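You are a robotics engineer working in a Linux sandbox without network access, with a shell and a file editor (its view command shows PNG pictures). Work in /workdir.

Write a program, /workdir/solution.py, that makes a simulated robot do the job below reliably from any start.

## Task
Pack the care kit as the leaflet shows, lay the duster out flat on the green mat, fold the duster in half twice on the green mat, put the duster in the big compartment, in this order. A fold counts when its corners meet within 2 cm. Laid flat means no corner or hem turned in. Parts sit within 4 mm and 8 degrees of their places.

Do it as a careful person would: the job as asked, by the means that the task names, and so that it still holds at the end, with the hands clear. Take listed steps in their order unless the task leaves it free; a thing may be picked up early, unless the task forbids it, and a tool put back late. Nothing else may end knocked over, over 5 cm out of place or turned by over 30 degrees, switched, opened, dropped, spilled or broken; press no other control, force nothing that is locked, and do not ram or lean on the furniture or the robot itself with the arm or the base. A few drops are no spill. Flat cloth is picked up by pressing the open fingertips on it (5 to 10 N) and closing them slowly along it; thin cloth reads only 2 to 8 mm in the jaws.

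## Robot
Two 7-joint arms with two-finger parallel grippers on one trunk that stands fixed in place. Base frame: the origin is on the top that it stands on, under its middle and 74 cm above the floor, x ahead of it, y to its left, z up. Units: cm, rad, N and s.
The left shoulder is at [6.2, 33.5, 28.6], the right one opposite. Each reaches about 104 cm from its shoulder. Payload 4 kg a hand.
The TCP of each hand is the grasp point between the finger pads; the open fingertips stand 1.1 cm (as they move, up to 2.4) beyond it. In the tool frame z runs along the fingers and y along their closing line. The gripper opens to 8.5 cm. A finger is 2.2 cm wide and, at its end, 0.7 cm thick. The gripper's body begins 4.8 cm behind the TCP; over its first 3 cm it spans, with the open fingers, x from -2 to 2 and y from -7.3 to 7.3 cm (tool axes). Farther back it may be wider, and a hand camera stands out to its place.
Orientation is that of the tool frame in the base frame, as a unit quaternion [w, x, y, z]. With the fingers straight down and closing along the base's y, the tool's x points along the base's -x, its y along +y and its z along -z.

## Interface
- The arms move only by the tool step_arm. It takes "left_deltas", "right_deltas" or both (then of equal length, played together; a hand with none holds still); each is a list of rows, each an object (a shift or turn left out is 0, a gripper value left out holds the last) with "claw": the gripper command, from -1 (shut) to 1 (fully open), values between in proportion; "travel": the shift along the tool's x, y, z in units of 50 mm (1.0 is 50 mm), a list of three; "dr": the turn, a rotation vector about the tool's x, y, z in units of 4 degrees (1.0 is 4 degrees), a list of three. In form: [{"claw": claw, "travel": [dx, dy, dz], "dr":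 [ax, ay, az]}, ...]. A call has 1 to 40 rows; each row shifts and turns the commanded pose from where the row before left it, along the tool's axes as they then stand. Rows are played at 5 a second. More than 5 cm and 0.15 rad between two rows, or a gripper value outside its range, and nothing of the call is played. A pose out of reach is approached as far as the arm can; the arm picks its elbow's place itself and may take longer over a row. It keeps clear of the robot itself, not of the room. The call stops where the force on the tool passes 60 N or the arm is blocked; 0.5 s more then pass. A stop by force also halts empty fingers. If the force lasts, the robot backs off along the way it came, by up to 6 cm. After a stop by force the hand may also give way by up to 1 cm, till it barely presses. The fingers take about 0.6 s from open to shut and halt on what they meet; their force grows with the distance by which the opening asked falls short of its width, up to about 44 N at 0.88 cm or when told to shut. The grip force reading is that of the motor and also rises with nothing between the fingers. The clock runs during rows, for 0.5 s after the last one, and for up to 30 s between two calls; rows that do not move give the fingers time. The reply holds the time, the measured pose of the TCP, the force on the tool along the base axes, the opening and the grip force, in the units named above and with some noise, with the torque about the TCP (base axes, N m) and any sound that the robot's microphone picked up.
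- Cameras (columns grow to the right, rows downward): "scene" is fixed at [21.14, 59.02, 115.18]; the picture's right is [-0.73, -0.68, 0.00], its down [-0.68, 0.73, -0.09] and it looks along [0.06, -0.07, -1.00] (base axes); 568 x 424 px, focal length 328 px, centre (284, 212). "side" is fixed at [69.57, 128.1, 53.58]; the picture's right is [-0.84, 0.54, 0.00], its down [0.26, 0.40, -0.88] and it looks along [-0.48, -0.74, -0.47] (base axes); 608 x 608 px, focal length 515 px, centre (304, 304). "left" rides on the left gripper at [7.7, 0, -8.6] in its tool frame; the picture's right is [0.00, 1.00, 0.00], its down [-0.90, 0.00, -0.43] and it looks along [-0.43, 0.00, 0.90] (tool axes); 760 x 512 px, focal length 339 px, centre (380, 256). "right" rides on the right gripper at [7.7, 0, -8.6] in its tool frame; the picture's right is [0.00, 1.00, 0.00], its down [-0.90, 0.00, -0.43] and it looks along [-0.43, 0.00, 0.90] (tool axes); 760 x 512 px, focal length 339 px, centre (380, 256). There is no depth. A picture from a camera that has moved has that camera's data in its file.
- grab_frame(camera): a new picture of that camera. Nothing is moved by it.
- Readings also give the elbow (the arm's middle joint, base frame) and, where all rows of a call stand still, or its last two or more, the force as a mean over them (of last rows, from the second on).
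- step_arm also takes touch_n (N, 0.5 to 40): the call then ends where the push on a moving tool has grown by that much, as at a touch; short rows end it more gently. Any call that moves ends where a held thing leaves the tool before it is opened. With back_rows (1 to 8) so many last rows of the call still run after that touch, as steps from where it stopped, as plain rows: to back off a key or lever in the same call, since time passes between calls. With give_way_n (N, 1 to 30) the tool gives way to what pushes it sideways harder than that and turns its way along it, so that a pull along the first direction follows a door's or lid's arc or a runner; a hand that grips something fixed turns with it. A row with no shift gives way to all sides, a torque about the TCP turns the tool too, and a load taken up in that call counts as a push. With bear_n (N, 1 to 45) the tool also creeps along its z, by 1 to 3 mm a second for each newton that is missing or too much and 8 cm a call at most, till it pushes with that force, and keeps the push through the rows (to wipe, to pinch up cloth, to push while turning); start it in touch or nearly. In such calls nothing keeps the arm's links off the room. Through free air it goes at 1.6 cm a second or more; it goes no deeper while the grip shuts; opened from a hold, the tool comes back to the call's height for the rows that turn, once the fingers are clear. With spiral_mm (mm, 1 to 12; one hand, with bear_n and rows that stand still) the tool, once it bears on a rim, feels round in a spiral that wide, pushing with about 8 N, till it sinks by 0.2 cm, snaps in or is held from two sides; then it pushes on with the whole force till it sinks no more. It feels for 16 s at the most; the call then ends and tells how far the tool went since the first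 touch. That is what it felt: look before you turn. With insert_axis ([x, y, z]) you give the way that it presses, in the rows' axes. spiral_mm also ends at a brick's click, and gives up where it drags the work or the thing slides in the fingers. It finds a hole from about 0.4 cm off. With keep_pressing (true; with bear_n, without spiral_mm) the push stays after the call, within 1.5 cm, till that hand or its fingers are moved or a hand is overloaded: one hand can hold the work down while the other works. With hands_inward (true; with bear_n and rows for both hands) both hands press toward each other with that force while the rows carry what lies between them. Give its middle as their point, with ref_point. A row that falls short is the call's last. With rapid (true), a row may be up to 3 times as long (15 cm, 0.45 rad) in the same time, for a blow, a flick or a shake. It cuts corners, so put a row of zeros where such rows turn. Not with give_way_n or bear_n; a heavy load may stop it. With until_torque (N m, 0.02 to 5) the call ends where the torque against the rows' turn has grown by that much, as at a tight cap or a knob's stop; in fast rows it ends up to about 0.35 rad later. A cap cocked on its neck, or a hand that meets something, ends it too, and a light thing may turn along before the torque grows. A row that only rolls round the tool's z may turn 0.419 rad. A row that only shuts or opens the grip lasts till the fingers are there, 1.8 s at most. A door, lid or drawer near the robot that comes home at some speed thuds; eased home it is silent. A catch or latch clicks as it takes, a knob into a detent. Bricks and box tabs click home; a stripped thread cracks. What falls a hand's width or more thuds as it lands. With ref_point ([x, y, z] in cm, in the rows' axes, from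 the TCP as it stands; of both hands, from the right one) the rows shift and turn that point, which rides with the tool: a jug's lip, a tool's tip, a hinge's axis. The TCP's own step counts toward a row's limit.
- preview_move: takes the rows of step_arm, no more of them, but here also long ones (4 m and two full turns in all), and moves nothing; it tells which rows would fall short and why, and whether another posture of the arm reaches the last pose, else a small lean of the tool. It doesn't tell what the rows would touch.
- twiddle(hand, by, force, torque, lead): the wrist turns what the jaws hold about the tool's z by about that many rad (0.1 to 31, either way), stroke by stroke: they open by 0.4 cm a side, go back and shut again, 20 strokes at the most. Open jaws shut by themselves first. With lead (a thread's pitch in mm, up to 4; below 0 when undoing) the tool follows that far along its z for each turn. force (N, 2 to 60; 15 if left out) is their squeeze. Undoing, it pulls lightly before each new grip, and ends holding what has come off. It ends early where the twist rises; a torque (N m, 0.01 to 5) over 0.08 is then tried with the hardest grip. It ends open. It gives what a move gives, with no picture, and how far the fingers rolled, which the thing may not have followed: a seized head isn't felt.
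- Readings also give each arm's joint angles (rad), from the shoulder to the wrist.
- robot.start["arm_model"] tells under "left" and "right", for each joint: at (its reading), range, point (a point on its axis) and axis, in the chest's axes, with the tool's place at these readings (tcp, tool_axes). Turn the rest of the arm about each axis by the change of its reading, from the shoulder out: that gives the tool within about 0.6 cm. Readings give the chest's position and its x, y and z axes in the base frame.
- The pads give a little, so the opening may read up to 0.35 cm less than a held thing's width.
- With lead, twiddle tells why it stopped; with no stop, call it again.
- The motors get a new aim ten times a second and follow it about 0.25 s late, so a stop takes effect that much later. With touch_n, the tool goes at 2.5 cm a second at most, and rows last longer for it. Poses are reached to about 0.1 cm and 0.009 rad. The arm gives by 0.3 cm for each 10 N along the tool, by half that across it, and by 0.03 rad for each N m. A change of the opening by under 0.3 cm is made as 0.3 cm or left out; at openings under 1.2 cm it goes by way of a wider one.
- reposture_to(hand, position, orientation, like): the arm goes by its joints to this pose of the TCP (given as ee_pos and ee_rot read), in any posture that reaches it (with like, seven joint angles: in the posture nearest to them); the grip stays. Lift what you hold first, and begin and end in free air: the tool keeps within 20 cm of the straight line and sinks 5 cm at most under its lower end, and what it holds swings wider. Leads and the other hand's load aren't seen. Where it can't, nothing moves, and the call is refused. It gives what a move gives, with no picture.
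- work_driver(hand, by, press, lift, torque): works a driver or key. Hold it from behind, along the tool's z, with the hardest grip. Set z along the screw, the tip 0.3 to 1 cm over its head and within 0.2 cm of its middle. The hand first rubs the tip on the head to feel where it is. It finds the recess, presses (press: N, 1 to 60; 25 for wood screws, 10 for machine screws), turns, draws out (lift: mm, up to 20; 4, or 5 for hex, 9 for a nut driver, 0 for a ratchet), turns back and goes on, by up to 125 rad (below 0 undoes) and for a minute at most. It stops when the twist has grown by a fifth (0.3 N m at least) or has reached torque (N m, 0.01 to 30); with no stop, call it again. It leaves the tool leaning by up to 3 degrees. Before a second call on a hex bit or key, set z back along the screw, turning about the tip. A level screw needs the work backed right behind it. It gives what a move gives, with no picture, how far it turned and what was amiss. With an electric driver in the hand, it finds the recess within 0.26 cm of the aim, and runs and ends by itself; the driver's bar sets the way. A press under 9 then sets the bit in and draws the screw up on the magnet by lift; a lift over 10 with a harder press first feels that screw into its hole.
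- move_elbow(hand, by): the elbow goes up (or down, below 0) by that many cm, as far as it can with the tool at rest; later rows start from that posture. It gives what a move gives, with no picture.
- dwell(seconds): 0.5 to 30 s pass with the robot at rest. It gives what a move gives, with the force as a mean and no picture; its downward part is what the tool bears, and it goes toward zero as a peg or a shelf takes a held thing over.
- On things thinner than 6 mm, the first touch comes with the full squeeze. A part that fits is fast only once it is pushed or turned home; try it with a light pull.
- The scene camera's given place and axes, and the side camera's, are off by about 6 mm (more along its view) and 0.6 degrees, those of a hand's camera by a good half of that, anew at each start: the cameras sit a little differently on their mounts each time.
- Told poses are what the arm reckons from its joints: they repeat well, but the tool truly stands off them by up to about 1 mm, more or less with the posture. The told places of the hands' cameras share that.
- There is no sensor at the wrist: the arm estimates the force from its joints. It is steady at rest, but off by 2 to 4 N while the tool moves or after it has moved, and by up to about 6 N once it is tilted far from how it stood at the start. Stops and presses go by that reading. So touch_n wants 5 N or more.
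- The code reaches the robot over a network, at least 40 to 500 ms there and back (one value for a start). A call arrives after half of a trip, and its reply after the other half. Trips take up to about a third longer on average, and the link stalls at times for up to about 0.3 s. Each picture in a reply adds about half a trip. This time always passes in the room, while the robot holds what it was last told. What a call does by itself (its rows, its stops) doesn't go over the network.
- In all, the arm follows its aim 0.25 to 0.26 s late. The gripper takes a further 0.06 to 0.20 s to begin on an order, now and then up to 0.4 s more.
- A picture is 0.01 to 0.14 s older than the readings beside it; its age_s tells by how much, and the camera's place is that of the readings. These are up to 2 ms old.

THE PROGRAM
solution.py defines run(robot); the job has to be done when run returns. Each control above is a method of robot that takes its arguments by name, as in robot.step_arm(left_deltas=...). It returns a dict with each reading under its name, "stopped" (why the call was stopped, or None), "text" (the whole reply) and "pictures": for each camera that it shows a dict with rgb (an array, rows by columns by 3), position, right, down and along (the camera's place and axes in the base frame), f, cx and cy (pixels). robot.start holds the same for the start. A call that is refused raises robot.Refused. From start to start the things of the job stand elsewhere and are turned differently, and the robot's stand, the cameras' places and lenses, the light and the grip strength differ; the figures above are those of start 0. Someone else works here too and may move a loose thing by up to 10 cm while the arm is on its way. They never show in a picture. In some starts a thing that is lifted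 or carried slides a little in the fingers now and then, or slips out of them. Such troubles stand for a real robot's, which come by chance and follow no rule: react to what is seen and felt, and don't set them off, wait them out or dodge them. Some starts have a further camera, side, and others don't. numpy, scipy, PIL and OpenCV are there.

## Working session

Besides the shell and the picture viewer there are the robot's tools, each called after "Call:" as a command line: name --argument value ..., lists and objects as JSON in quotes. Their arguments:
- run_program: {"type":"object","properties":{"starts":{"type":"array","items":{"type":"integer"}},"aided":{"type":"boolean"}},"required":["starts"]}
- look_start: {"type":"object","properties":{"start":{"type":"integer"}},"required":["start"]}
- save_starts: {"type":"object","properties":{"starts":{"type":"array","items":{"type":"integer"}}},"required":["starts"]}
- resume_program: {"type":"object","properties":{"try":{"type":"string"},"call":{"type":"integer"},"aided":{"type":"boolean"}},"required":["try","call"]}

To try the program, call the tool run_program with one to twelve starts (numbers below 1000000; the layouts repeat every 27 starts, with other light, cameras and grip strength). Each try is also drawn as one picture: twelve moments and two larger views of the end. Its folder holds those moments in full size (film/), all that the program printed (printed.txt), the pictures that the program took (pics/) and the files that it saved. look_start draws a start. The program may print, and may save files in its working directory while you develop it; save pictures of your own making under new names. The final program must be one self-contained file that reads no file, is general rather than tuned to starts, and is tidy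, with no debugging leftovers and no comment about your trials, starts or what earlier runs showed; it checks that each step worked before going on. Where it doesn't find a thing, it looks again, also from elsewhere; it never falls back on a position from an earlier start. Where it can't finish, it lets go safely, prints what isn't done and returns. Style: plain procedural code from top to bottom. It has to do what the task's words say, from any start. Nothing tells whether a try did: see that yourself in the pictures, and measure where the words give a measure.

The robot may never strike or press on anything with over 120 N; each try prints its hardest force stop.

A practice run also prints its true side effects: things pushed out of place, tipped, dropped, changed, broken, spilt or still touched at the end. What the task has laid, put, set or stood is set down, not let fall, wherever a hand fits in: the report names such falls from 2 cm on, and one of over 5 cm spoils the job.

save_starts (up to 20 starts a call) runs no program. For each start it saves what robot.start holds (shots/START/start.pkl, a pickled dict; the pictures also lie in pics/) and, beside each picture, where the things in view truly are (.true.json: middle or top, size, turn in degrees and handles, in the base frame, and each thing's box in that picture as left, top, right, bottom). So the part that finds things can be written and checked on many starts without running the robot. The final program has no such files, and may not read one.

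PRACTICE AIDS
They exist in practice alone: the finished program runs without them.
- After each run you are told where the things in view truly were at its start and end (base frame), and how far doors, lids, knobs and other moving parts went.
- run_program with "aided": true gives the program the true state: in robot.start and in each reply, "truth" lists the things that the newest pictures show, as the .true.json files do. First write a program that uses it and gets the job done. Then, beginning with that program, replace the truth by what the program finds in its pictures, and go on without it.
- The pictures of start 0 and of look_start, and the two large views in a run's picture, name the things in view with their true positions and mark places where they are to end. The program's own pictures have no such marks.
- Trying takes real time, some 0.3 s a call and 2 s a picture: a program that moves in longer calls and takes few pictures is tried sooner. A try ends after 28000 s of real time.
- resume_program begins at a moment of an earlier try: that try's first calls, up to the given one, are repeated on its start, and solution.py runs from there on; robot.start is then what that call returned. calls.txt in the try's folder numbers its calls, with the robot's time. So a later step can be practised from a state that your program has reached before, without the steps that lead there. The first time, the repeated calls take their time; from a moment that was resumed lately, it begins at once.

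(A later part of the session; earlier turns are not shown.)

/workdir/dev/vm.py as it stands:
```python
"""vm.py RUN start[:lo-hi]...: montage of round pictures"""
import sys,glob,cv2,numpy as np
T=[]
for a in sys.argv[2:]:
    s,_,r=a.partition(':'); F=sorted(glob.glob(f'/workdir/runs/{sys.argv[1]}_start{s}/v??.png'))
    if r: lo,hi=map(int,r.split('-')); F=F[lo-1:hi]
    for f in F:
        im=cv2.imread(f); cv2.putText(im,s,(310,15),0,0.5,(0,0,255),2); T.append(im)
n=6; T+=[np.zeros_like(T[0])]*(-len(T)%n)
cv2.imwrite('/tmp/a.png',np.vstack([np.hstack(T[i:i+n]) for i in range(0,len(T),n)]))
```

```bash
cd /workdir; python3 dev/sum.py 080 | cut -c1-200; for d in runs/080_*; do echo $d $(grep "STEP DONE pack" $d/log.txt | head -1 | cut -c1-22) $(tail -1 $d/log.txt | cut -c1-22); done
```

```text
== 080_start216  -> 0.19
1 left [0.33@3.9] trail -> 0.27
2 right [0.33@3.1 0.25@1.0] span19.0>26.4 -> 0.61
3 left [0.25@4.9 0.25@0.9] span23.7>25.9 -> 0.74
 -> 0.75
4 hem5 slid rim 18.45 47.70 [0.25@2.8 0.15@2.5] span24.3>24.3 -> 0.99 z0.3,2.4,0.3,0.3 | a0.97 0.99 s-0.1,-0.5,-0.4,-0.3 b0.3,0.7,0.5,2.2
6 hem7 slid rim 18.65 48.14 [0.53@2.8 0.15@2.5] span24.3>24.5 -> 1.00 z0.3,0.3,1.5,0.8 | a0.98 1.00 s0.2,-0.2,-0.5,-0.4 b0.4,0.5,0.6,0.4
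8 fold1 [0.25@12.7 0.25@13.1] -> 0.51 z-0.7,0.4,0.3,-1.6 d28.9,29.5,0.8,0.7,28.1,28.7
9 fold2 rim 28.20 42.60 [0.28@2.7 0.25@11.1] -> 0.25 z0.8,0.6,0.3,1.8 d1.1,0.7,0.4,0.5,0.8,0.3 | a0.97 1.00 s-0.5,0.3,-0.1,-0.7 b0.1,0.2,0.7,0.3
10 put [1.05@13.9 2.25@64.2] -> 0.25 z1.4,1.0,0.7,2.1 d0.9,0.9,1.9,0.2,1.8,1.5 | a0.97 1.00 s0.4,-0.5,-0.8,0.1 b0.3,0.7,0.1,0.6
11 left [0.33@3.0 2.25@84.4] trail -> 0.33
12 right [0.33@2.9 0.00@5.5] -> 0.32
13 right [0.33@2.9 0.25@5.5] span16.3>18.7 -> 0.52
14 left [0.15@5.7 0.25@2.3] span20.6>20.9 -> 0.65
 -> 0.65
15 hem16 slid rim 14.70 44.10 [0.20@1.6 1.00@2.9] span24.3>24.4 -> 0.99 z1.2,0.2,1.1,1.2 | a0.97 0.99 s-0.7,-0.2,0.2,-0.7 b0.1,1.2,0.5,1.3
17 hem18 slid rim 18.60 47.85 [0.15@2.7 0.20@2.8] span24.3>24.3 -> 1.00 z0.3,1.9,0.3,0.3 | a0.97 1.00 s-0.3,-0.1,-0.2,-0.9 b0.8,0.4,0.7,0.4
19 fold1 [0.25@13.1 0.25@12.6] -> 0.51 z-1.5,-2.0,0.6,0.6 d0.4,28.6,28.4,28.2,28.0,0.3
20 fold2 rim 28.07 42.57 [0.28@1.9 0.28@10.8] -> 0.26 z1.6,1.7,0.3,0.4 d1.8,0.5,0.3,1.6,1.6,0.2 | a0.97 1.00 s-0.1,0.1,-0.2,-0.6 b0.2,0.2,0.4,0.2
21 left [0.20@2.9 2.15@63.4] trail -> 0.41
22 right [0.20@1.5 0.20@5.6] span23.5>26.5 -> 0.54
 -> 0.55
23 hem24 slid rim 13.35 42.59 [0.15@3.0 0.15@0.6] span24.3>24.3 -> 1.00 z1.0,0.3,0.7,1.2 | a0.97 1.00 s0.1,-0.3,-0.3,-0.8 b0.9,0.7,0.5,0.1
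25 fold1 [0.25@13.0 0.20@12.0] -> 0.51 z-0.1,0.5,0.3,-1.5 d29.3,29.4,2.2,0.1,27.5,27.6
26 end
== 080_start217  -> 0.21
1 left [0.21@7.4] trail -> 0.41
2 right [0.21@8.8 0.24@4.1] span24.7>27.8 -> 0.58
3 left [0.21@4.8 0.24@4.4] span21.6>23.6 -> 0.61
 -> 0.63
4 hem5 slid rim 16.58 45.68 [0.15@2.8 0.15@2.7] span24.1>24.3 -> 1.00 z-0.7,-0.1,0.3,0.3 | a0.98 1.00 s-0.3,-0.1,-0.2,-0.7 b0.1,0.8,0.5,0.2
6 fold1 [0.24@13.2 0.24@13.1] -> 0.49 z-2.1,0.5,0.3,-2.5 d28.7,28.7,0.3,0.1,28.4,28.4
7 fold2 rim 27.84 42.07 [0.24@2.8 0.27@11.3] -> 0.24 z0.7,0.4,0.3,0.8 d0.8,0.7,0.2,0.1,0.6,0.5 | a0.95 1.00 s-0.3,0.0,-0.7,-0.6 b0.1,0.3,0.3,0.4
8 put [1.05@14.0 2.16@65.5] -> 0.26 z1.1,0.9,0.7,1.2 d0.5,0.5,1.3,0.0,1.0,1.0 | a0.96 1.00 s-0.1,-0.2,-0.7,-0.3 b0.2,0.4,0.1,0.3
9 done
== 080_start218  SHORT SHORT -> 0.20
1 left [0.20@5.9] trail -> 0.38
2 right [0.20@5.9 0.31@6.8] span18.5>19.6 -> 0.39
3 left [0.17@5.5 0.31@7.1] span20.3>23.4 -> 0.28
4 none trail -> 0.33
5 right [0.17@5.8 0.54@5.2] span22.9>33.6 -> 0.42
6 left [0.20@3.5 0.20@5.1] span17.7>19.6 -> 0.57
7 none trail -> 0.34
8 right [0.20@5.0 0.20@6.8] span23.1>26.9 -> 0.49
9 left [0.20@4.7 0.20@6.5] span18.1>18.9 -> 0.57
10 none trail -> 0.36
11 right [0.20@4.9 0.27@2.7] span25.6>28.8 -> 0.35
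12 left [0.24@4.9 0.27@6.1] span14.1>16.6 -> 0.70
 -> 0.70
13 hem14 slid rim 13.13 42.63 [0.17@2.8 0.00@4.1] -> 0.67
15 left [0.17@6.3] trail -> 0.29
16 right [0.17@6.2 0.44@1.9] span20.7>22.4 -> 0.37
17 right [0.17@4.4 0.00@5.9] -> 0.36
18 right [0.17@4.6 0.20@4.2] span14.2>15.4 -> 0.37
19 none trail -> 0.27
20 left [0.17@3.4 0.20@4.4] span20.2>30.0 -> 0.35
21 right [0.17@7.6 0.24@4.6] span15.4>17.7 -> 0.64
22 none trail -> 0.30
23 left [0.20@3.5 0.24@3.6] span24.0>29.8 -> 0.49
24 right [0.20@4.0 0.20@4.7] span21.4>23.5 -> 0.69
 -> 0.71
25 hem26 slid rim 18.69 47.94 [0.17@3.2 0.17@2.8] span24.3>24.3 -> 0.98 z0.3,1.0,0.6,0.3 | a0.96 0.99 s-0.3,-0.5,-0.1,-1.1 b0.4,0.7,1.0,0.2
27 fold1 [0.24@13.1 0.24@12.9] -> 0.50 z-1.9,0.5,0.9,0.4 d0.3,29.1,28.9,29.3,29.1,0.3
28 end
== 080_start219  -> 0.20
1 left [0.43@5.5] trail -> 0.21
2 none -> 0.22
3 left [0.62@6.6] trail -> 0.21
4 none -> 0.23
5 left [0.35@7.9] trail -> 0.27
6 right [0.35@3.0 0.20@6.0] span21.7>24.5 -> 0.37
7 left [0.23@4.2 0.20@6.0] span13.7>17.1 -> 0.55
8 none trail -> 0.38
9 right [0.23@5.3 0.20@5.1] span24.3>29.7 -> 0.43
10 left [0.20@3.3 0.20@3.2] span22.3>24.5 -> 0.45
11 none trail -> 0.35
12 right [0.20@4.5 0.00@7.3] -> 0.35
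13 right [0.20@4.5 0.31@6.5] span25.9>30.0 -> 0.46
14 left [0.47@5.1 0.31@6.5] span16.6>19.4 -> 0.39
15 none trail -> 0.30
16 right [0.27@2.8 0.23@3.1] span19.1>21.1 -> 0.41
17 left [0.23@4.5 0.23@6.5] span25.9>28.9 -> 0.29
18 none trail -> 0.37
 -> 0.37
19 left [0.00@5.7] -> 0.38
20 left [0.27@6.1] trail -> 0.46
21 right [0.31@5.8 0.00@5.5] -> 0.45
22 right [0.31@5.8 0.23@4.0] span24.9>28.4 -> 0.65
 -> 0.67
23 hem24 slid rim 18.81 48.14 [0.16@2.9 0.16@3.0] span24.3>24.4 -> 0.98 z0.3,0.3,0.7,0.3 | a0.97 1.00 s-0.1,-1.0,-0.3,-0.6 b0.1,0.1,0.3,0.4
25 fold1 [0.23@13.0 0.23@13.2] -> 0.50 z0.9,0.3,-0.4,-0.5 d1.5,30.3,29.5,29.1,28.3,0.8
26 fold2 rim 28.05 42.69 [0.27@2.8 0.27@11.5] -> 0.27 z0.3,0.3,0.5,0.9 d0.7,1.1,1.5,0.6,0.8,0.8 | a1.02 1.00 s-0.1,0.1,0.1,0.7 b0.5,0.5,0.6,0.4
27 put [0.35@13.8 2.18@64.3] -> 0.27 z0.7,0.7,1.1,1.4 d0.5,0.8,3.3,0.4,3.0,2.8 | a1.03 0.99 s0.7,-0.4,-0.1,1.0 b0.6,0.6,0.3,0.9
28 left [0.20@4.3 2.18@83.8] trail -> 0.33
29 right [0.20@3.5 0.20@4.9] span20.7>28.2 -> 0.45
30 left [0.20@4.2 0.20@3.0] span17.7>18.7 -> 0.55
31 end
== 080_start220  SHORT -> 0.22
1 left [0.20@5.7] trail -> 0.36
2 right [0.20@6.0 0.25@4.9] span20.5>22.3 -> 0.46
3 left [0.25@5.0 0.25@4.7] span17.3>19.6 -> 0.57
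4 none trail -> 0.39
5 right [0.20@5.0 0.20@4.9] span27.6>31.6 -> 0.55
 -> 0.59
6 hem7 slid rim 12.37 41.62 [0.20@2.2 0.25@1.5] span24.3>24.3 -> 1.00 z0.2,1.1,1.3,0.3 | a0.99 1.00 s-0.0,-0.1,0.0,-0.5 b1.1,0.5,0.5,0.2
8 hem9 slid rim 18.55 48.01 [0.64@2.8 0.17@2.5] span24.3>24.5 -> 1.00 z0.3,0.3,0.3,1.1 | a0.99 1.00 s0.1,-0.2,-0.1,-0.5 b0.2,0.7,0.4,0.8
10 hem11 slid rim 18.72 48.06 [0.20@3.4 0.17@1.3] span24.3>24.4 -> 1.00 z0.4,1.0,1.8,0.3 | a0.99 0.99 s-0.0,0.0,0.2,-0.4 b1.0,0.3,0.7,1.4
12 hem13 slid rim 18.84 48.22 [0.25@2.9 0.17@2.2] span24.3>24.4 -> 0.99 z0.3,0.3,0.3,1.6 | a0.98 1.00 s0.1,-0.2,-0.1,-0.7 b0.2,0.7,0.6,1.0
14 hem15 slid rim 18.97 48.22 [0.20@3.2 0.17@1.7] span24.3>24.3 -> 0.99 z0.3,1.1,2.1,0.3 | a0.98 0.99 s-0.1,-0.1,0.1,-0.5 b1.0,0.5,0.6,1.2
16 hem17 slid rim 18.70 48.12 [0.28@3.3 0.17@2.3] span24.3>24.4 -> 0.99 z0.3,0.3,0.3,1.9 | a0.97 1.00 s0.2,-0.2,-0.4,-0.9 b0.3,0.7,0.5,0.9
18 fold1 [0.25@10.3 0.20@13.1] -> 0.50 z-2.3,-1.3,0.3,0.3 d0.9,29.0,27.1,28.1,26.2,2.3
19 fold2 rim 28.16 42.06 [0.28@2.5 0.28@10.3] -> 0.27 z0.9,1.4,0.3,0.3 d1.0,2.0,3.0,1.0,2.4,2.3 | a1.00 1.00 s0.1,0.4,-0.1,-0.1 b0.0,0.5,0.2,1.0
20 put [0.39@12.2 2.21@63.0] -> 0.27 z1.9,1.9,0.8,0.7 d0.5,0.6,0.4,0.9,0.7,0.2 | a1.01 1.00 s0.3,-0.2,-0.1,0.3 b0.6,0.3,0.3,0.3
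21 done
== 080_start221  SHORT -> 0.23
1 left [0.29@5.6] trail -> 0.33
2 right [0.29@3.6 0.00@3.2] -> 0.35
3 right [0.29@3.7 0.24@3.2] span23.8>24.9 -> 0.25
4 left [0.36@6.4 0.24@3.2] span21.2>22.4 -> 0.25
5 none trail -> 0.31
6 right [0.36@6.5 0.24@5.3] span21.0>23.8 -> 0.38
7 left [0.20@5.4 0.24@4.7] span19.0>23.0 -> 0.45
8 none trail -> 0.50
9 right [0.20@5.4 0.24@4.0] span26.7>32.8 -> 0.57
10 left [0.24@5.5 0.20@4.8] span23.1>24.6 -> 0.76
 -> 0.77
11 hem12 slid rim 17.76 47.27 [0.20@2.3 0.20@2.6] span24.3>24.5 -> 1.00 z0.3,0.4,0.3,0.3 | a0.98 1.00 s-0.2,-0.2,-0.2,-0.6 b0.4,0.6,0.1,0.1
13 fold1 [0.24@13.3 0.24@13.2] -> 0.51 z-1.8,0.3,0.3,-0.2 d29.0,29.6,0.1,0.6,28.9,29.5
14 fold2 rim 28.11 42.27 [0.29@3.1 0.32@11.3] -> 0.26 z1.2,0.3,0.3,0.7 d0.6,0.6,0.7,0.7,0.7,1.2 | a0.95 1.00 s-0.3,-0.1,-1.0,-0.0 b0.4,0.1,0.3,0.4
15 put [1.20@13.8 2.21@64.9] -> 0.26 z1.5,0.7,0.8,1.3 d2.3,2.9,0.3,0.6,2.1,2.8 | a1.00 0.98 s1.3,-0.8,-0.9,0.9 b1.9,0.5,0.3,0.1
16 left [0.20@4.1 2.21@84.9] trail -> 0.39
17 right [0.20@4.0 0.20@7.0] span24.5>30.2 -> 0.56
18 left [0.20@5.3 0.20@6.4] span23.4>28.2 -> 0.39
19 none trail -> 0.32
20 right [0.20@4.5 0.20@2.7] span22.0>24.5 -> 0.70
 -> 0.72
21 hem22 slid rim 15.56 45.16 [0.20@3.0 0.16@2.4] span24.3>24.6 -> 1.00 z0.3,0.3,1.3,0.3 | a0.97 0.99 s-0.4,-0.1,0.1,-0.7 b0.2,0.7,0.5,0.8
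23 hem24 slid rim 19.12 47.91 [0.20@1.8 0.20@3.2] span23.8>24.3 -> 1.00 z0.3,0.5,0.3,1.1 | a0.99 1.00 s-0.3,-0.1,0.1,-0.3 b0.4,0.2,0.5,0.9
25 hem26 slid rim 19.13 48.51 [0.20@3.4 0.16@2.6] span24.3>24.4 -> 1.00 z0.4,0.3,1.0,0.3 | a0.98 0.99 s-0.3,-0.3,0.1,-0.4 b0.2,0.5,0.5,1.0
27 hem28 slid rim 19.42 48.48 [0.79@2.5 0.16@3.3] span24.1>24.3 -> 1.00 z0.3,0.5,0.3,1.1 | a0.99 1.00 s-0.2,-0.1,0.1,-0.4 b0.4,0.3,0.5,1.1
29 hem30 slid rim 19.12 48.51 [0.20@3.2 0.16@2.8] span24.3>24.4 -> 1.00 z0.3,0.3,1.0,0.3
31 end
== 080_start222  -> 0.20
1 left [0.64@5.4] trail -> 0.22
2 right [0.64@4.8 0.16@6.2] SHORT span13.7>20.7 trail -> 0.43
3 left [0.20@4.6 0.16@7.3] span25.8>30.2 -> 0.42
4 right [0.20@3.3 0.20@6.0] span19.9>22.6 -> 0.75
 -> 0.76
5 hem6 slid rim 16.79 46.19 [0.16@2.5 0.16@2.2] span24.3>24.4 -> 0.99 z0.3,0.3,0.5,0.3 | a0.97 1.00 s-0.4,-0.4,0.1,-0.8 b0.2,0.3,0.7,0.2
7 fold1 [0.20@13.1 0.24@13.1] -> 0.50 z0.4,0.5,-0.5,-2.2 d0.4,29.0,28.5,29.4,28.9,0.5
8 fold2 rim 28.07 42.43 [0.28@2.8 0.24@11.2] -> 0.27 z0.3,0.4,0.5,0.7 d0.4,0.5,0.3,0.9,0.6,0.2 | a0.99 1.00 s0.0,-0.2,-0.1,-0.3 b0.3,0.3,0.4,0.4
9 put [0.20@13.6 2.24@64.8] -> 0.26 z0.7,0.9,1.0,1.3 d0.1,0.3,1.9,0.4,2.0,1.6 | a0.97 0.99 s-0.1,0.0,-0.6,-0.1 b0.5,0.5,0.2,0.2
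10 left [0.24@4.4 2.24@84.1] trail -> 0.51
11 right [0.24@3.6 0.24@5.0] span26.2>30.9 -> 0.47
12 left [0.24@5.0 0.24@3.2] span19.1>20.4 -> 0.73
 -> 0.73
13 hem14 slid rim 15.00 44.39 [0.16@2.4 0.20@1.8] span24.3>24.4 -> 1.00 z0.4,0.8,0.4,0.3 | a0.98 1.00 s-0.1,-0.2,-0.1,-0.6 b0.3,0.6,0.3,0.3
15 fold1 [0.24@13.2 0.16@12.8] -> 0.51 z0.6,-0.8,-0.9,0.3 d28.7,27.9,1.5,3.7,30.2,29.4
16 fold2 rim 28.55 43.79 [0.16@1.8 0.28@8.9] -> 0.51 z0.6,-1.9,-1.7,0.3 d28.2,27.6,1.5,3.7,29.7,29.1 | a1.80 1.00 s12.6,0.5,12.1,-0.9 b0.1,1.1,0.4,0.4
17 fold2 rim 28.02 43.19 [0.16@2.3 0.28@9.0] -> 0.49 z0.6,-3.7,-2.8,0.3 d26.8,26.2,1.6,3.7,28.4,27.8 | a1.68 1.00 s9.9,0.4,11.1,-0.8 b0.1,0.4,0.4,0.4
18 left [0.16@4.6] trail -> 0.41
19 right [0.16@3.4 0.20@2.8] span28.3>32.5 -> 0.37
20 left [0.20@5.7 0.20@4.5] span18.5>19.7 -> 0.72
 -> 0.73
21 hem22 slid rim 15.00 44.36 [0.16@2.8 0.00@3.1] -> 0.71
23 hem24 slid rim 15.29 44.67 [0.20@2.6 0.00@3.1] -> 0.69
25 end
== 080_start223  -> 0.20
1 left [0.29@6.3] trail -> 0.35
2 right [0.29@5.0 0.00@6.3] -> 0.33
3 right [0.29@5.0 0.40@4.0] span24.8>27.4 -> 0.34
4 right [0.29@5.5 0.24@1.7] span20.4>22.1 -> 0.29
5 none trail -> 0.32
6 left [0.20@5.7 0.24@8.7] span21.2>23.3 -> 0.71
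 -> 0.73
7 hem8 slid rim 13.20 42.30 [0.15@2.3 0.20@2.4] span24.1>24.3 -> 1.00 z0.4,0.2,0.6,0.3 | a0.98 1.00 s0.0,-0.5,-0.3,-0.3 b0.4,0.7,0.1,0.4
9 fold1 [0.24@13.2 0.24@13.2] -> 0.49 z-2.4,-1.0,0.8,0.6 d0.0,29.0,28.3,29.0,28.3,0.7
10 fold2 rim 22.97 37.34 [0.24@2.4 0.24@11.2] -> 0.26 z0.9,0.7,0.6,0.4 d0.6,1.2,1.8,0.7,1.3,0.7 | a0.97 1.00 s-0.1,0.2,-0.2,-0.8 b0.2,0.3,0.2,0.4
11 put [0.44@13.8 2.16@59.7] -> 0.26 z1.3,1.2,1.0,0.8 d1.0,0.7,0.4,0.4,0.6,0.3 | a0.99 1.00 s0.3,-0.1,-0.3,0.0 b0.6,0.5,0.2,0.2
12 done
== 080_start224  -> 0.18
1 left [0.20@6.7] trail -> 0.31
2 right [0.15@9.6 0.24@4.8] span18.2>21.3 -> 0.52
3 left [0.20@5.0 0.24@4.6] span21.1>22.6 -> 0.56
4 none trail -> 0.33
5 right [0.20@4.6 0.00@7.3] -> 0.33
6 right [0.20@4.8 0.68@4.6] span18.4>18.6 -> 0.41
7 right [0.20@4.8 0.00@5.3] -> 0.40
8 right [0.20@4.9 0.00@6.1] -> 0.38
9 none trail -> 0.36
10 right [0.20@4.9 0.20@2.5] span22.0>25.5 -> 0.44
11 left [0.20@6.2 0.20@3.5] span17.2>18.4 -> 0.39
12 none trail -> 0.42
13 right [0.20@6.2 0.00@7.7] -> 0.43
14 right [0.20@6.1 0.32@6.6] span26.8>27.9 -> 0.45
 -> 0.46
15 left [0.27@6.1] trail -> 0.30
16 right [0.27@5.6 0.24@3.3] span22.3>26.0 -> 0.32
17 left [0.03@3.4 0.24@4.6] -> 0.33
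18 left [0.24@3.6 0.24@4.6] span22.1>29.4 -> 0.37
19 none trail -> 0.29
20 right [0.20@3.3 0.32@4.8] span23.6>27.7 -> 0.42
21 left [0.20@5.3 0.32@4.8] span19.1>20.4 -> 0.56
22 none trail -> 0.45
23 right [0.20@5.2 0.20@4.2] span26.0>29.9 -> 0.41
24 left [0.24@1.2 0.20@3.0] span16.5>18.1 -> 0.29
25 none trail -> 0.26
26 right [0.24@1.1 0.27@5.1] span17.4>18.2 -> 0.31
27 left [0.20@5.3 0.27@4.2] span17.2>23.3 -> 0.29
28 none trail -> 0.37
 -> 0.38
29 left [0.20@6.6] trail -> 0.39
30 right [0.20@9.2 0.24@5.0] span18.2>20.1 -> 0.54
31 left [0.09@5.8 0.24@5.0] -> 0.53
32 left [0.20@5.2 0.24@5.0] span17.5>20.4 -> 0.45
33 none trail -> 0.30
34 right [0.20@4.9 0.00@1.8] -> 0.29
35 right [0.20@4.9 0.20@1.6] span17.4>21.3 -> 0.46
36 left [0.20@5.7 0.20@1.5] span17.6>19.1 -> 0.37
37 none trail -> 0.33
38 right [0.20@5.7 0.20@3.1] span27.4>29.6 -> 0.63
 -> 0.64
39 end
== 080_start225  SHORT SHORT SHORT SHORT SHORT SHORT SHORT SHORT SHORT SHORT SHORT SHORT SHORT SHORT SHORT SHORT SHORT
== 080_start228  -> 0.21
1 left [0.32@5.2] trail -> 0.28
2 right [0.32@5.0 0.16@2.1] span14.6>19.0 -> 0.44
3 left [0.28@4.5 0.16@1.8] span21.6>24.9 -> 0.71
 -> 0.73
4 hem5 slid rim 23.98 53.31 [0.24@2.6 0.16@2.4] span24.3>24.4 -> 0.99 z0.1,2.4,0.1,-0.5 | a0.97 1.00 s-0.3,-0.3,-0.3,-0.6 b0.5,0.6,0.4,1.5
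6 hem7 slid rim 24.43 52.63 [0.20@3.5 0.20@3.4] span23.2>23.1 -> 1.00 z0.2,0.1,0.6,0.4 | a0.97 1.00 s0.1,-0.2,-0.4,-1.2 b0.4,0.5,0.8,0.0
8 fold1 [0.24@13.1 0.24@13.1] -> 0.50 z-0.6,0.5,0.3,-1.2 d29.4,30.0,0.7,0.6,28.7,29.3
9 fold2 rim 32.98 47.53 [0.28@2.7 0.24@11.4] SHORT SHORT -> 0.25 z0.5,0.5,0.3,1.1 d1.2,0.7,0.4,0.6,0.9,0.4 | a0.97 1.01 s-0.2,-0.3,-0.5,-0.1 b0.1,0.1,0.5,0.3
10 put [1.04@13.9 2.24@70.0] -> 0.26 z0.9,0.9,0.7,1.6 d1.2,1.1,1.4,0.2,0.8,0.9 | a0.95 1.00 s0.3,-0.6,-0.7,-0.6 b0.8,0.5,0.3,0.3
11 done
== 080_start242  -> 0.20
1 left [0.36@4.7] trail -> 0.26
2 none -> 0.29
3 left [0.25@4.5] trail -> 0.52
 -> 0.53
4 hem5 slid rim 20.87 46.49 [0.20@6.1 0.28@8.2] span20.6>21.9 -> 0.76
6 hem7 slid rim 18.85 48.20 [0.25@2.6 0.17@2.7] span24.3>24.4 -> 0.99 z0.1,0.3,1.7,0.7 | a0.97 0.99 s-0.1,-0.4,-0.2,-0.5 b0.3,0.6,0.5,1.0
8 hem9 slid rim 18.82 48.05 [0.17@2.7 0.17@3.0] span24.3>24.3 -> 1.00 z0.3,0.4,0.1,0.3 | a0.98 1.00 s-0.1,-0.3,-0.2,-0.6 b0.3,0.5,0.7,0.2
10 fold1 [0.25@13.0 0.25@13.1] -> 0.51 z-2.2,-0.5,0.5,0.5 d0.1,29.3,28.8,29.3,28.8,0.9
11 fold2 rim 28.25 42.35 [0.25@3.0 0.25@11.0] -> 0.27 z0.7,0.5,0.4,0.3 d0.6,0.5,0.1,1.0,0.5,0.6 | a0.97 1.00 s0.1,0.4,-0.4,-0.9 b0.3,0.4,0.6,0.5
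12 put [1.20@14.0 2.24@65.9] -> 0.27 z1.1,0.9,0.8,0.7 d0.2,2.2,1.8,2.0,1.6,0.5 | a1.00 0.99 s0.6,-0.0,-0.5,0.5 b1.2,0.5,0.2,0.2
13 left [0.25@4.5 2.24@85.0] trail -> 0.37
14 right [0.25@4.5 0.20@4.2] span20.4>32.5 -> 0.56
 -> 0.59
15 hem16 slid rim 12.81 42.05 [0.17@2.8 0.20@2.8] span24.3>24.3 -> 0.98 z0.1,0.0,0.7,0.4 | a0.97 1.00 s-0.3,-0.6,-0.2,-0.7 b0.2,0.9,0.6,0.2
17 fold1 [0.25@13.2 0.25@13.1] -> 0.51 z0.4,-1.1,-2.6,0.3 d28.2,28.1,0.5,0.6,27.7,27.6
18 fold2 rim 28.16 42.21 [0.28@3.1 0.25@11.3] -> 0.27 z0.4,1.1,2.3,0.3 d0.6,1.6,0.3,1.0,0.3,1.3 | a0.98 1.00 s0.3,0.1,-0.7,-0.1 b0.6,0.2,0.6,0.3
19 put [1.15@12.6 2.24@65.0] -> 0.26 z0.8,1.8,2.7,0.7 d1.1,2.2,0.4,1.1,0.8,2.0 | a0.94 0.99 s0.0,-0.3,-0.8,-0.5 b0.6,0.3,0.5,0.3
20 left [0.36@3.2 2.24@87.3] trail -> 0.39
21 right [0.36@2.9 0.20@12.2] span19.6>21.8 -> 0.36
22 left [0.17@5.8 0.20@3.8] span11.9>13.9 -> 0.53
23 end
runs/080_start216 [135 t233 r391] STEP D [534 t1346 r3668] move
runs/080_start217 [151 t274 r472] STEP D [298 t656 r1631] STEP
runs/080_start218 [201 t406 r742] STEP D [542 t1313 r4329] move
runs/080_start219 [183 t300 r519] STEP D [585 t1337 r4401] move
runs/080_start220 [182 t343 r583] STEP D [486 t1206 r2903] STEP
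runs/080_start221 [140 t242 r460] STEP D [555 t1352 r4257] move
runs/080_start222 [155 t311 r527] STEP D [534 t1355 r3579] move
runs/080_start223 [137 t220 r391] STEP D [312 t660 r1821] STEP
runs/080_start224 [137 t228 r382] STEP D [582 t1309 r5168] move
runs/080_start225 [368 t798 r1234] move
runs/080_start228 [137 t231 r404] STEP D [329 t756 r1958] STEP
runs/080_start242 [137 t239 r416] STEP D [540 t1328 r3552] move
```

```bash
cd /workdir && grep -vE "\] move " runs/080_start225/log.txt | cut -c1-250 | head -120
```

```text
[7 t16 r24] CASE [18.67 72.29] -0.08 [-0.42 0.20 -0.23] [0.31 0.30 -0.04] 0.99 0.84
[7 t16 r24] found fret eraser 0.86 [[0.04 -0.02 -0.00] -0.40 tilt 0/0]
[7 t16 r25] found string winder 0.83 [[0.02 -0.01 -0.00] 0.20 tilt 0/0]
[7 t16 r25] found pick tin 0.92 [[0.05 -0.05 0.00]  tilt 0/0]
[7 t16 r25] found cleaner bottle 0.48 [[0.09 -0.02 -0.05]  tilt 0/0]
[7 t16 r25] found lemon oil bottle 0.91 [[0.02 -0.02 -0.05]  tilt 0/0]
[7 t16 r25] found string wax stick 0.76 [[0.01 -0.01 0.00]  tilt 0/0]
[7 t16 r26] found steel slide 0.64 [[0.05 -0.10 -0.05]  tilt 0/0]
[12 t28 r41] MAT [17.71 42.96] 40.44 [17.70 43.00 0.20]
[12 t28 r41] grasp fret eraser [0.13 [[0 0 1.40] 0 2.40 2.00] [19.24 88.48 3.77 -1.87 -0.00 -0.00] -3.14] 1.02
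[14 t34 r50] close look fret eraser 0.77 [[0.01 -0.01 -0.00] 0.10 tilt 0/0]
[14 t34 r50] grasp fret eraser [0.13 [[0 0 1.40] 0 2.40 2.00] [19.21 88.49 3.77 -1.87 -0.00 -0.00] -3.14] 1.00
[17 t43 r62] gripped fret eraser 2.33 26.40 [1.50 1.40 -0.30]
[20 t48 r73] hover fret eraser 0.65 0.70 [[-0.10 -0.00 0.01] -0.20 tilt 0/0] [[-0.01 0.01 0.01] -0.50 tilt 0/0] [[-0.03 -0.01 -0.03] -0.60 tilt 1/0]
[20 t48 r73] case 0.78 [0.03 -0.03]
[22 t52 r80] down fret eraser [-0.04 -0.05 0.08] [1.50 0.40 -1.10]
[29 t62 r97] case 0.92 [-0.03 0.02]
[29 t62 r97] sits fret eraser 0.85 0.88 0.08 4.02 [[0.03 0.04 0.00] -0.10 tilt 0/0]
[29 t62 r97] grasp string winder [0.12 [[1.89 -1.40 1.00] 0 1.90 2.00] [31.15 92.17 3.39 -2.75 -0.00 -0.00] -1.57] 5.73
[31 t65 r102] close look string winder 0.84 [[0.05 -0.02 -0.00] -1.00 tilt 0/0]
[31 t65 r102] grasp string winder [0.12 [[1.89 -1.40 1.00] 0 1.90 2.00] [31.18 92.21 3.39 -2.78 -0.00 -0.00] -1.57] 5.67
[34 t74 r111] gripped string winder 1.93 24.80 [0.80 -0.50 -0.30]
[37 t78 r121] hover string winder 0.53 0.60 [[-0.13 0.06 0.02] 0.70 tilt 0/0] [[-0.04 -0.04 0.02] -0.50 tilt 0/0] [[-0.03 -0.03 0.08] 0.60 tilt 1/0]
[37 t78 r121] case 0.76 [-0.01 -0.01]
[39 t82 r128] down string winder [-0.00 -0.08 0.13] [1.00 0.60 0.20]
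[46 t91 r144] case 0.92 [0.01 0.00]
[46 t91 r144] sits string winder 0.50 0.71 0.16 1.82 [[0.04 0.04 0.00] -0.10 tilt 0/0]
[46 t91 r144] grasp steel slide [0.00 [[0 0 3.00] 0 2.40 2.70] [6.65 92.20 5.37 -1.60 -0.00 -0.00] -1.57] 2.48
[48 t94 r149] close look steel slide 0.52 [[0.04 0.07 -0.05]  tilt 0/0]
[48 t94 r149] grasp steel slide [0.00 [[0 0 3.00] 0 2.40 2.70] [6.64 92.37 5.37 -1.60 -0.00 -0.00] -1.57] 2.65
[51 t102 r160] gripped steel slide 2.35 33.50 [0.10 1.40 -0.10]
[52 t104 r164] SHORT {left: [[11.72 65.13 13.93 -1.57 -0.00 -0.00] [8.18 84.11 14.03 -1.59 0.00 0.00] [-1.34 0.65 0.32 1.53 -0.23 1.00 0.17]]} stopped in row 7 (left hand): the held thing left the tool; the commanded pose is now the measured one stop
[61 t119 r187] found pick tin 0.92 [[0.04 -0.11 0.00]  tilt 0/0]
[61 t119 r187] found cleaner bottle 0.62 [[0.05 -0.04 -0.05]  tilt 0/0]
[61 t119 r187] found lemon oil bottle 0.92 [[-0.00 -0.07 -0.05]  tilt 0/0]
[61 t119 r187] found string wax stick 0.84 [[-0.02 -0.02 0.00]  tilt 0/0]
[61 t119 r187] cand steel slide None 0.33 [[-21.61 -45.74 1.65]  tilt 0/90]
[61 t119 r187] cand steel slide None 0.21 [[-30.35 -33.03 1.65]  tilt 0/90]
[61 t119 r187] cand steel slide None 0.13 [[1.67 -13.04 1.65]  tilt 0/90]
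[61 t119 r187] cand steel slide None 0.13 [[0.57 -2.29 1.65]  tilt 0/90]
[61 t119 r187] cand steel slide None 0.01 [[-29.31 -30.88 1.65]  tilt 0/90]
[61 t119 r187] cand steel slide upright 0.13 [[-18.78 -21.80 4.38]  tilt 23/90]
[61 t119 r187] cand steel slide upright 0.13 [[1.27 -13.54 -1.42]  tilt 25/90]
[61 t119 r187] cand steel slide upright 0.20 [[-9.15 -5.63 -0.90]  tilt 16/90]
[61 t119 r187] cand steel slide upright 0.35 [[-11.02 -3.37 3.05]  tilt 29/90]
[61 t119 r188] cand steel slide upright -0.01 [[1.10 4.99 -1.60]  tilt 1/90]
[61 t119 r188] cand steel slide toppled 0.28 [[1.40 -12.85 1.21]  tilt 87/90]
[61 t119 r188] cand steel slide toppled 0.28 [[1.40 -12.89 1.24]  tilt 90/90]
[61 t119 r188] cand steel slide toppled 0.23 [[1.31 -12.77 1.09]  tilt 89/90]
[61 t119 r188] cand steel slide toppled 0.22 [[1.35 -12.79 1.07]  tilt 90/90]
[61 t119 r188] cand steel slide toppled 0.24 [[1.01 -12.87 1.32]  tilt 87/90]
[67 t134 r210] found pick tin 0.92 [[0.03 -0.11 -0.00]  tilt 0/0]
[67 t134 r210] found cleaner bottle 0.56 [[0.04 -0.03 -0.05]  tilt 0/0]
[67 t134 r210] found lemon oil bottle 0.91 [[-0.03 -0.08 -0.05]  tilt 0/0]
[67 t134 r210] found string wax stick 0.89 [[-0.03 -0.02 -0.00]  tilt 0/0]
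[67 t134 r210] cand steel slide None 0.23 [[1.24 -12.44 1.65]  tilt 0/90]
[67 t134 r210] cand steel slide None 0.11 [[-30.14 -26.44 1.65]  tilt 0/90]
[67 t134 r210] cand steel slide None 0.18 [[0.29 -9.88 1.65]  tilt 0/90]
[67 t134 r210] cand steel slide None 0.11 [[2.12 -1.47 1.65]  tilt 0/90]
[67 t134 r210] cand steel slide None 0.06 [[-30.58 -24.78 1.65]  tilt 0/90]
[67 t134 r211] cand steel slide upright -0.21 [[-18.98 -22.08 4.64]  tilt 32/90]
[67 t134 r211] cand steel slide upright 0.18 [[0.94 -13.71 -1.35]  tilt 28/90]
[67 t134 r211] cand steel slide upright 0.14 [[-0.63 -0.34 -2.45]  tilt 15/90]
[67 t134 r211] cand steel slide upright 0.10 [[-0.31 4.55 -3.10]  tilt 51/90]
[67 t134 r211] cand steel slide upright 0.16 [[2.42 -10.53 2.84]  tilt 39/90]
[67 t134 r211] cand steel slide toppled 0.16 [[0.58 -13.28 1.51]  tilt 81/90]
[67 t134 r211] cand steel slide toppled 0.22 [[0.55 -13.18 1.62]  tilt 97/90]
[67 t134 r211] cand steel slide toppled 0.30 [[0.83 -13.25 0.95]  tilt 102/90]
[67 t134 r211] cand steel slide toppled 0.27 [[0.89 -13.08 1.03]  tilt 73/90]
[67 t134 r211] cand steel slide toppled 0.16 [[-0.18 -12.75 1.55]  tilt 88/90]
[73 t150 r233] found pick tin 0.91 [[0.08 -0.08 -0.00]  tilt 0/0]
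[73 t150 r233] found lemon oil bottle 0.90 [[0.01 -0.02 -0.05]  tilt 0/0]
[73 t150 r233] found string wax stick 0.74 [[0.03 0.00 -0.00]  tilt 0/0]
[73 t150 r233] cand steel slide None 0.27 [[-11.51 -3.85 1.65]  tilt 0/90]
[73 t150 r233] cand steel slide None -0.16 [[-31.42 -16.98 1.65]  tilt 0/90]
[73 t150 r233] cand steel slide None 0.33 [[-10.06 -3.82 1.65]  tilt 0/90]
[73 t150 r233] cand steel slide None -0.25 [[-20.70 -9.27 1.65]  tilt 0/90]
[73 t150 r233] cand steel slide None 0.22 [[0.84 -11.70 1.65]  tilt 0/90]
[73 t150 r233] cand steel slide upright 0.19 [[0.72 -12.11 -0.88]  tilt 11/90]
[73 t150 r233] cand steel slide upright 0.20 [[-18.52 -20.86 4.16]  tilt 22/90]
[73 t150 r233] cand steel slide upright 0.19 [[2.78 -11.96 -0.23]  tilt 20/90]
[73 t150 r233] cand steel slide upright 0.16 [[1.19 -1.74 -1.17]  tilt 19/90]
[73 t150 r234] cand steel slide upright -0.13 [[1.72 6.46 -2.70]  tilt 35/90]
[73 t150 r234] cand steel slide toppled 0.26 [[1.35 -12.97 0.58]  tilt 105/90]
[73 t150 r234] cand steel slide toppled 0.20 [[0.95 -12.00 1.93]  tilt 39/90]
[73 t150 r234] cand steel slide toppled 0.19 [[0.72 -12.27 2.13]  tilt 134/90]
[73 t150 r234] cand steel slide toppled 0.28 [[1.23 -12.84 0.82]  tilt 90/90]
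[73 t150 r234] cand steel slide toppled 0.27 [[1.29 -12.89 0.87]  tilt 94/90]
[79 t165 r256] found pick tin 0.91 [[0.02 -0.05 -0.00]  tilt 0/0]
[79 t165 r256] found lemon oil bottle 0.86 [[-0.05 -0.04 -0.05]  tilt 0/0]
[79 t165 r256] found string wax stick 0.90 [[-0.05 0.02 -0.00]  tilt 0/0]
[79 t165 r256] cand steel slide None 0.40 [[-11.29 -3.89 1.65]  tilt 0/90]
[79 t165 r256] cand steel slide None 0.20 [[4.13 -6.37 1.65]  tilt 0/90]
[79 t165 r256] cand steel slide None 0.19 [[32.36 33.94 1.65]  tilt 0/90]
[79 t165 r256] cand steel slide None 0.27 [[2.21 -9.97 1.65]  tilt 0/90]
[79 t165 r256] cand steel slide None 0.26 [[-5.65 -23.44 1.65]  tilt 0/90]
[79 t165 r256] cand steel slide upright 0.34 [[-0.69 -12.55 -0.62]  tilt 50/90]
[79 t165 r256] cand steel slide upright 0.04 [[0.63 3.69 -4.16]  tilt 21/90]
[79 t165 r256] cand steel slide upright 0.03 [[-6.36 -10.96 4.43]  tilt 10/90]
[79 t165 r257] cand steel slide upright 0.02 [[8.95 -1.97 4.06]  tilt 30/90]
[79 t165 r257] cand steel slide upright -0.06 [[10.40 -3.67 6.40]  tilt 17/90]
[79 t165 r257] cand steel slide toppled 0.15 [[-0.39 -12.71 1.39]  tilt 105/90]
[79 t165 r257] cand steel slide toppled 0.14 [[-0.01 -12.48 1.65]  tilt 77/90]
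[79 t165 r257] cand steel slide toppled 0.19 [[0.78 -13.60 0.56]  tilt 97/90]
[79 t165 r257] cand steel slide toppled 0.12 [[1.38 -11.87 1.24]  tilt 87/90]
[79 t165 r257] cand steel slide toppled 0.11 [[1.08 -11.82 0.82]  tilt 114/90]
[85 t180 r279] found pick tin 0.92 [[0.07 -0.13 -0.00]  tilt 0/0]
[85 t180 r279] found cleaner bottle 0.59 [[0.07 -0.05 -0.05]  tilt 0/0]
[85 t180 r279] found lemon oil bottle 0.89 [[0.02 -0.07 -0.05]  tilt 0/0]
[85 t180 r279] found string wax stick 0.73 [[0.02 -0.03 -0.00]  tilt 0/0]
[85 t180 r279] cand steel slide None 0.05 [[-19.26 -35.79 1.65]  tilt 0/90]
[85 t180 r279] cand steel slide None 0.20 [[-22.61 -44.45 1.65]  tilt 0/90]
[85 t180 r279] cand steel slide None 0.22 [[-0.20 -10.88 1.65]  tilt 0/90]
[85 t180 r279] cand steel slide None -0.10 [[-19.17 -23.78 1.65]  tilt 0/90]
[85 t180 r279] cand steel slide None 0.15 [[-15.86 -21.77 1.65]  tilt 0/90]
[85 t180 r279] cand steel slide upright 0.28 [[2.13 5.32 -3.69]  tilt 6/90]
[85 t180 r279] cand steel slide upright 0.15 [[1.11 -11.93 -1.41]  tilt 4/90]
[85 t180 r279] cand steel slide upright 0.10 [[-18.44 -21.30 3.98]  tilt 11/90]
[85 t180 r279] cand steel slide upright 0.31 [[-10.51 -4.06 -3.58]  tilt 20/90]
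[85 t180 r279] cand steel slide upright 0.11 [[0.69 -11.73 1.05]  tilt 10/90]
```

```bash
cd /workdir && python3 dev/vm.py 080 224:1-36
```

```text
(no output)
```

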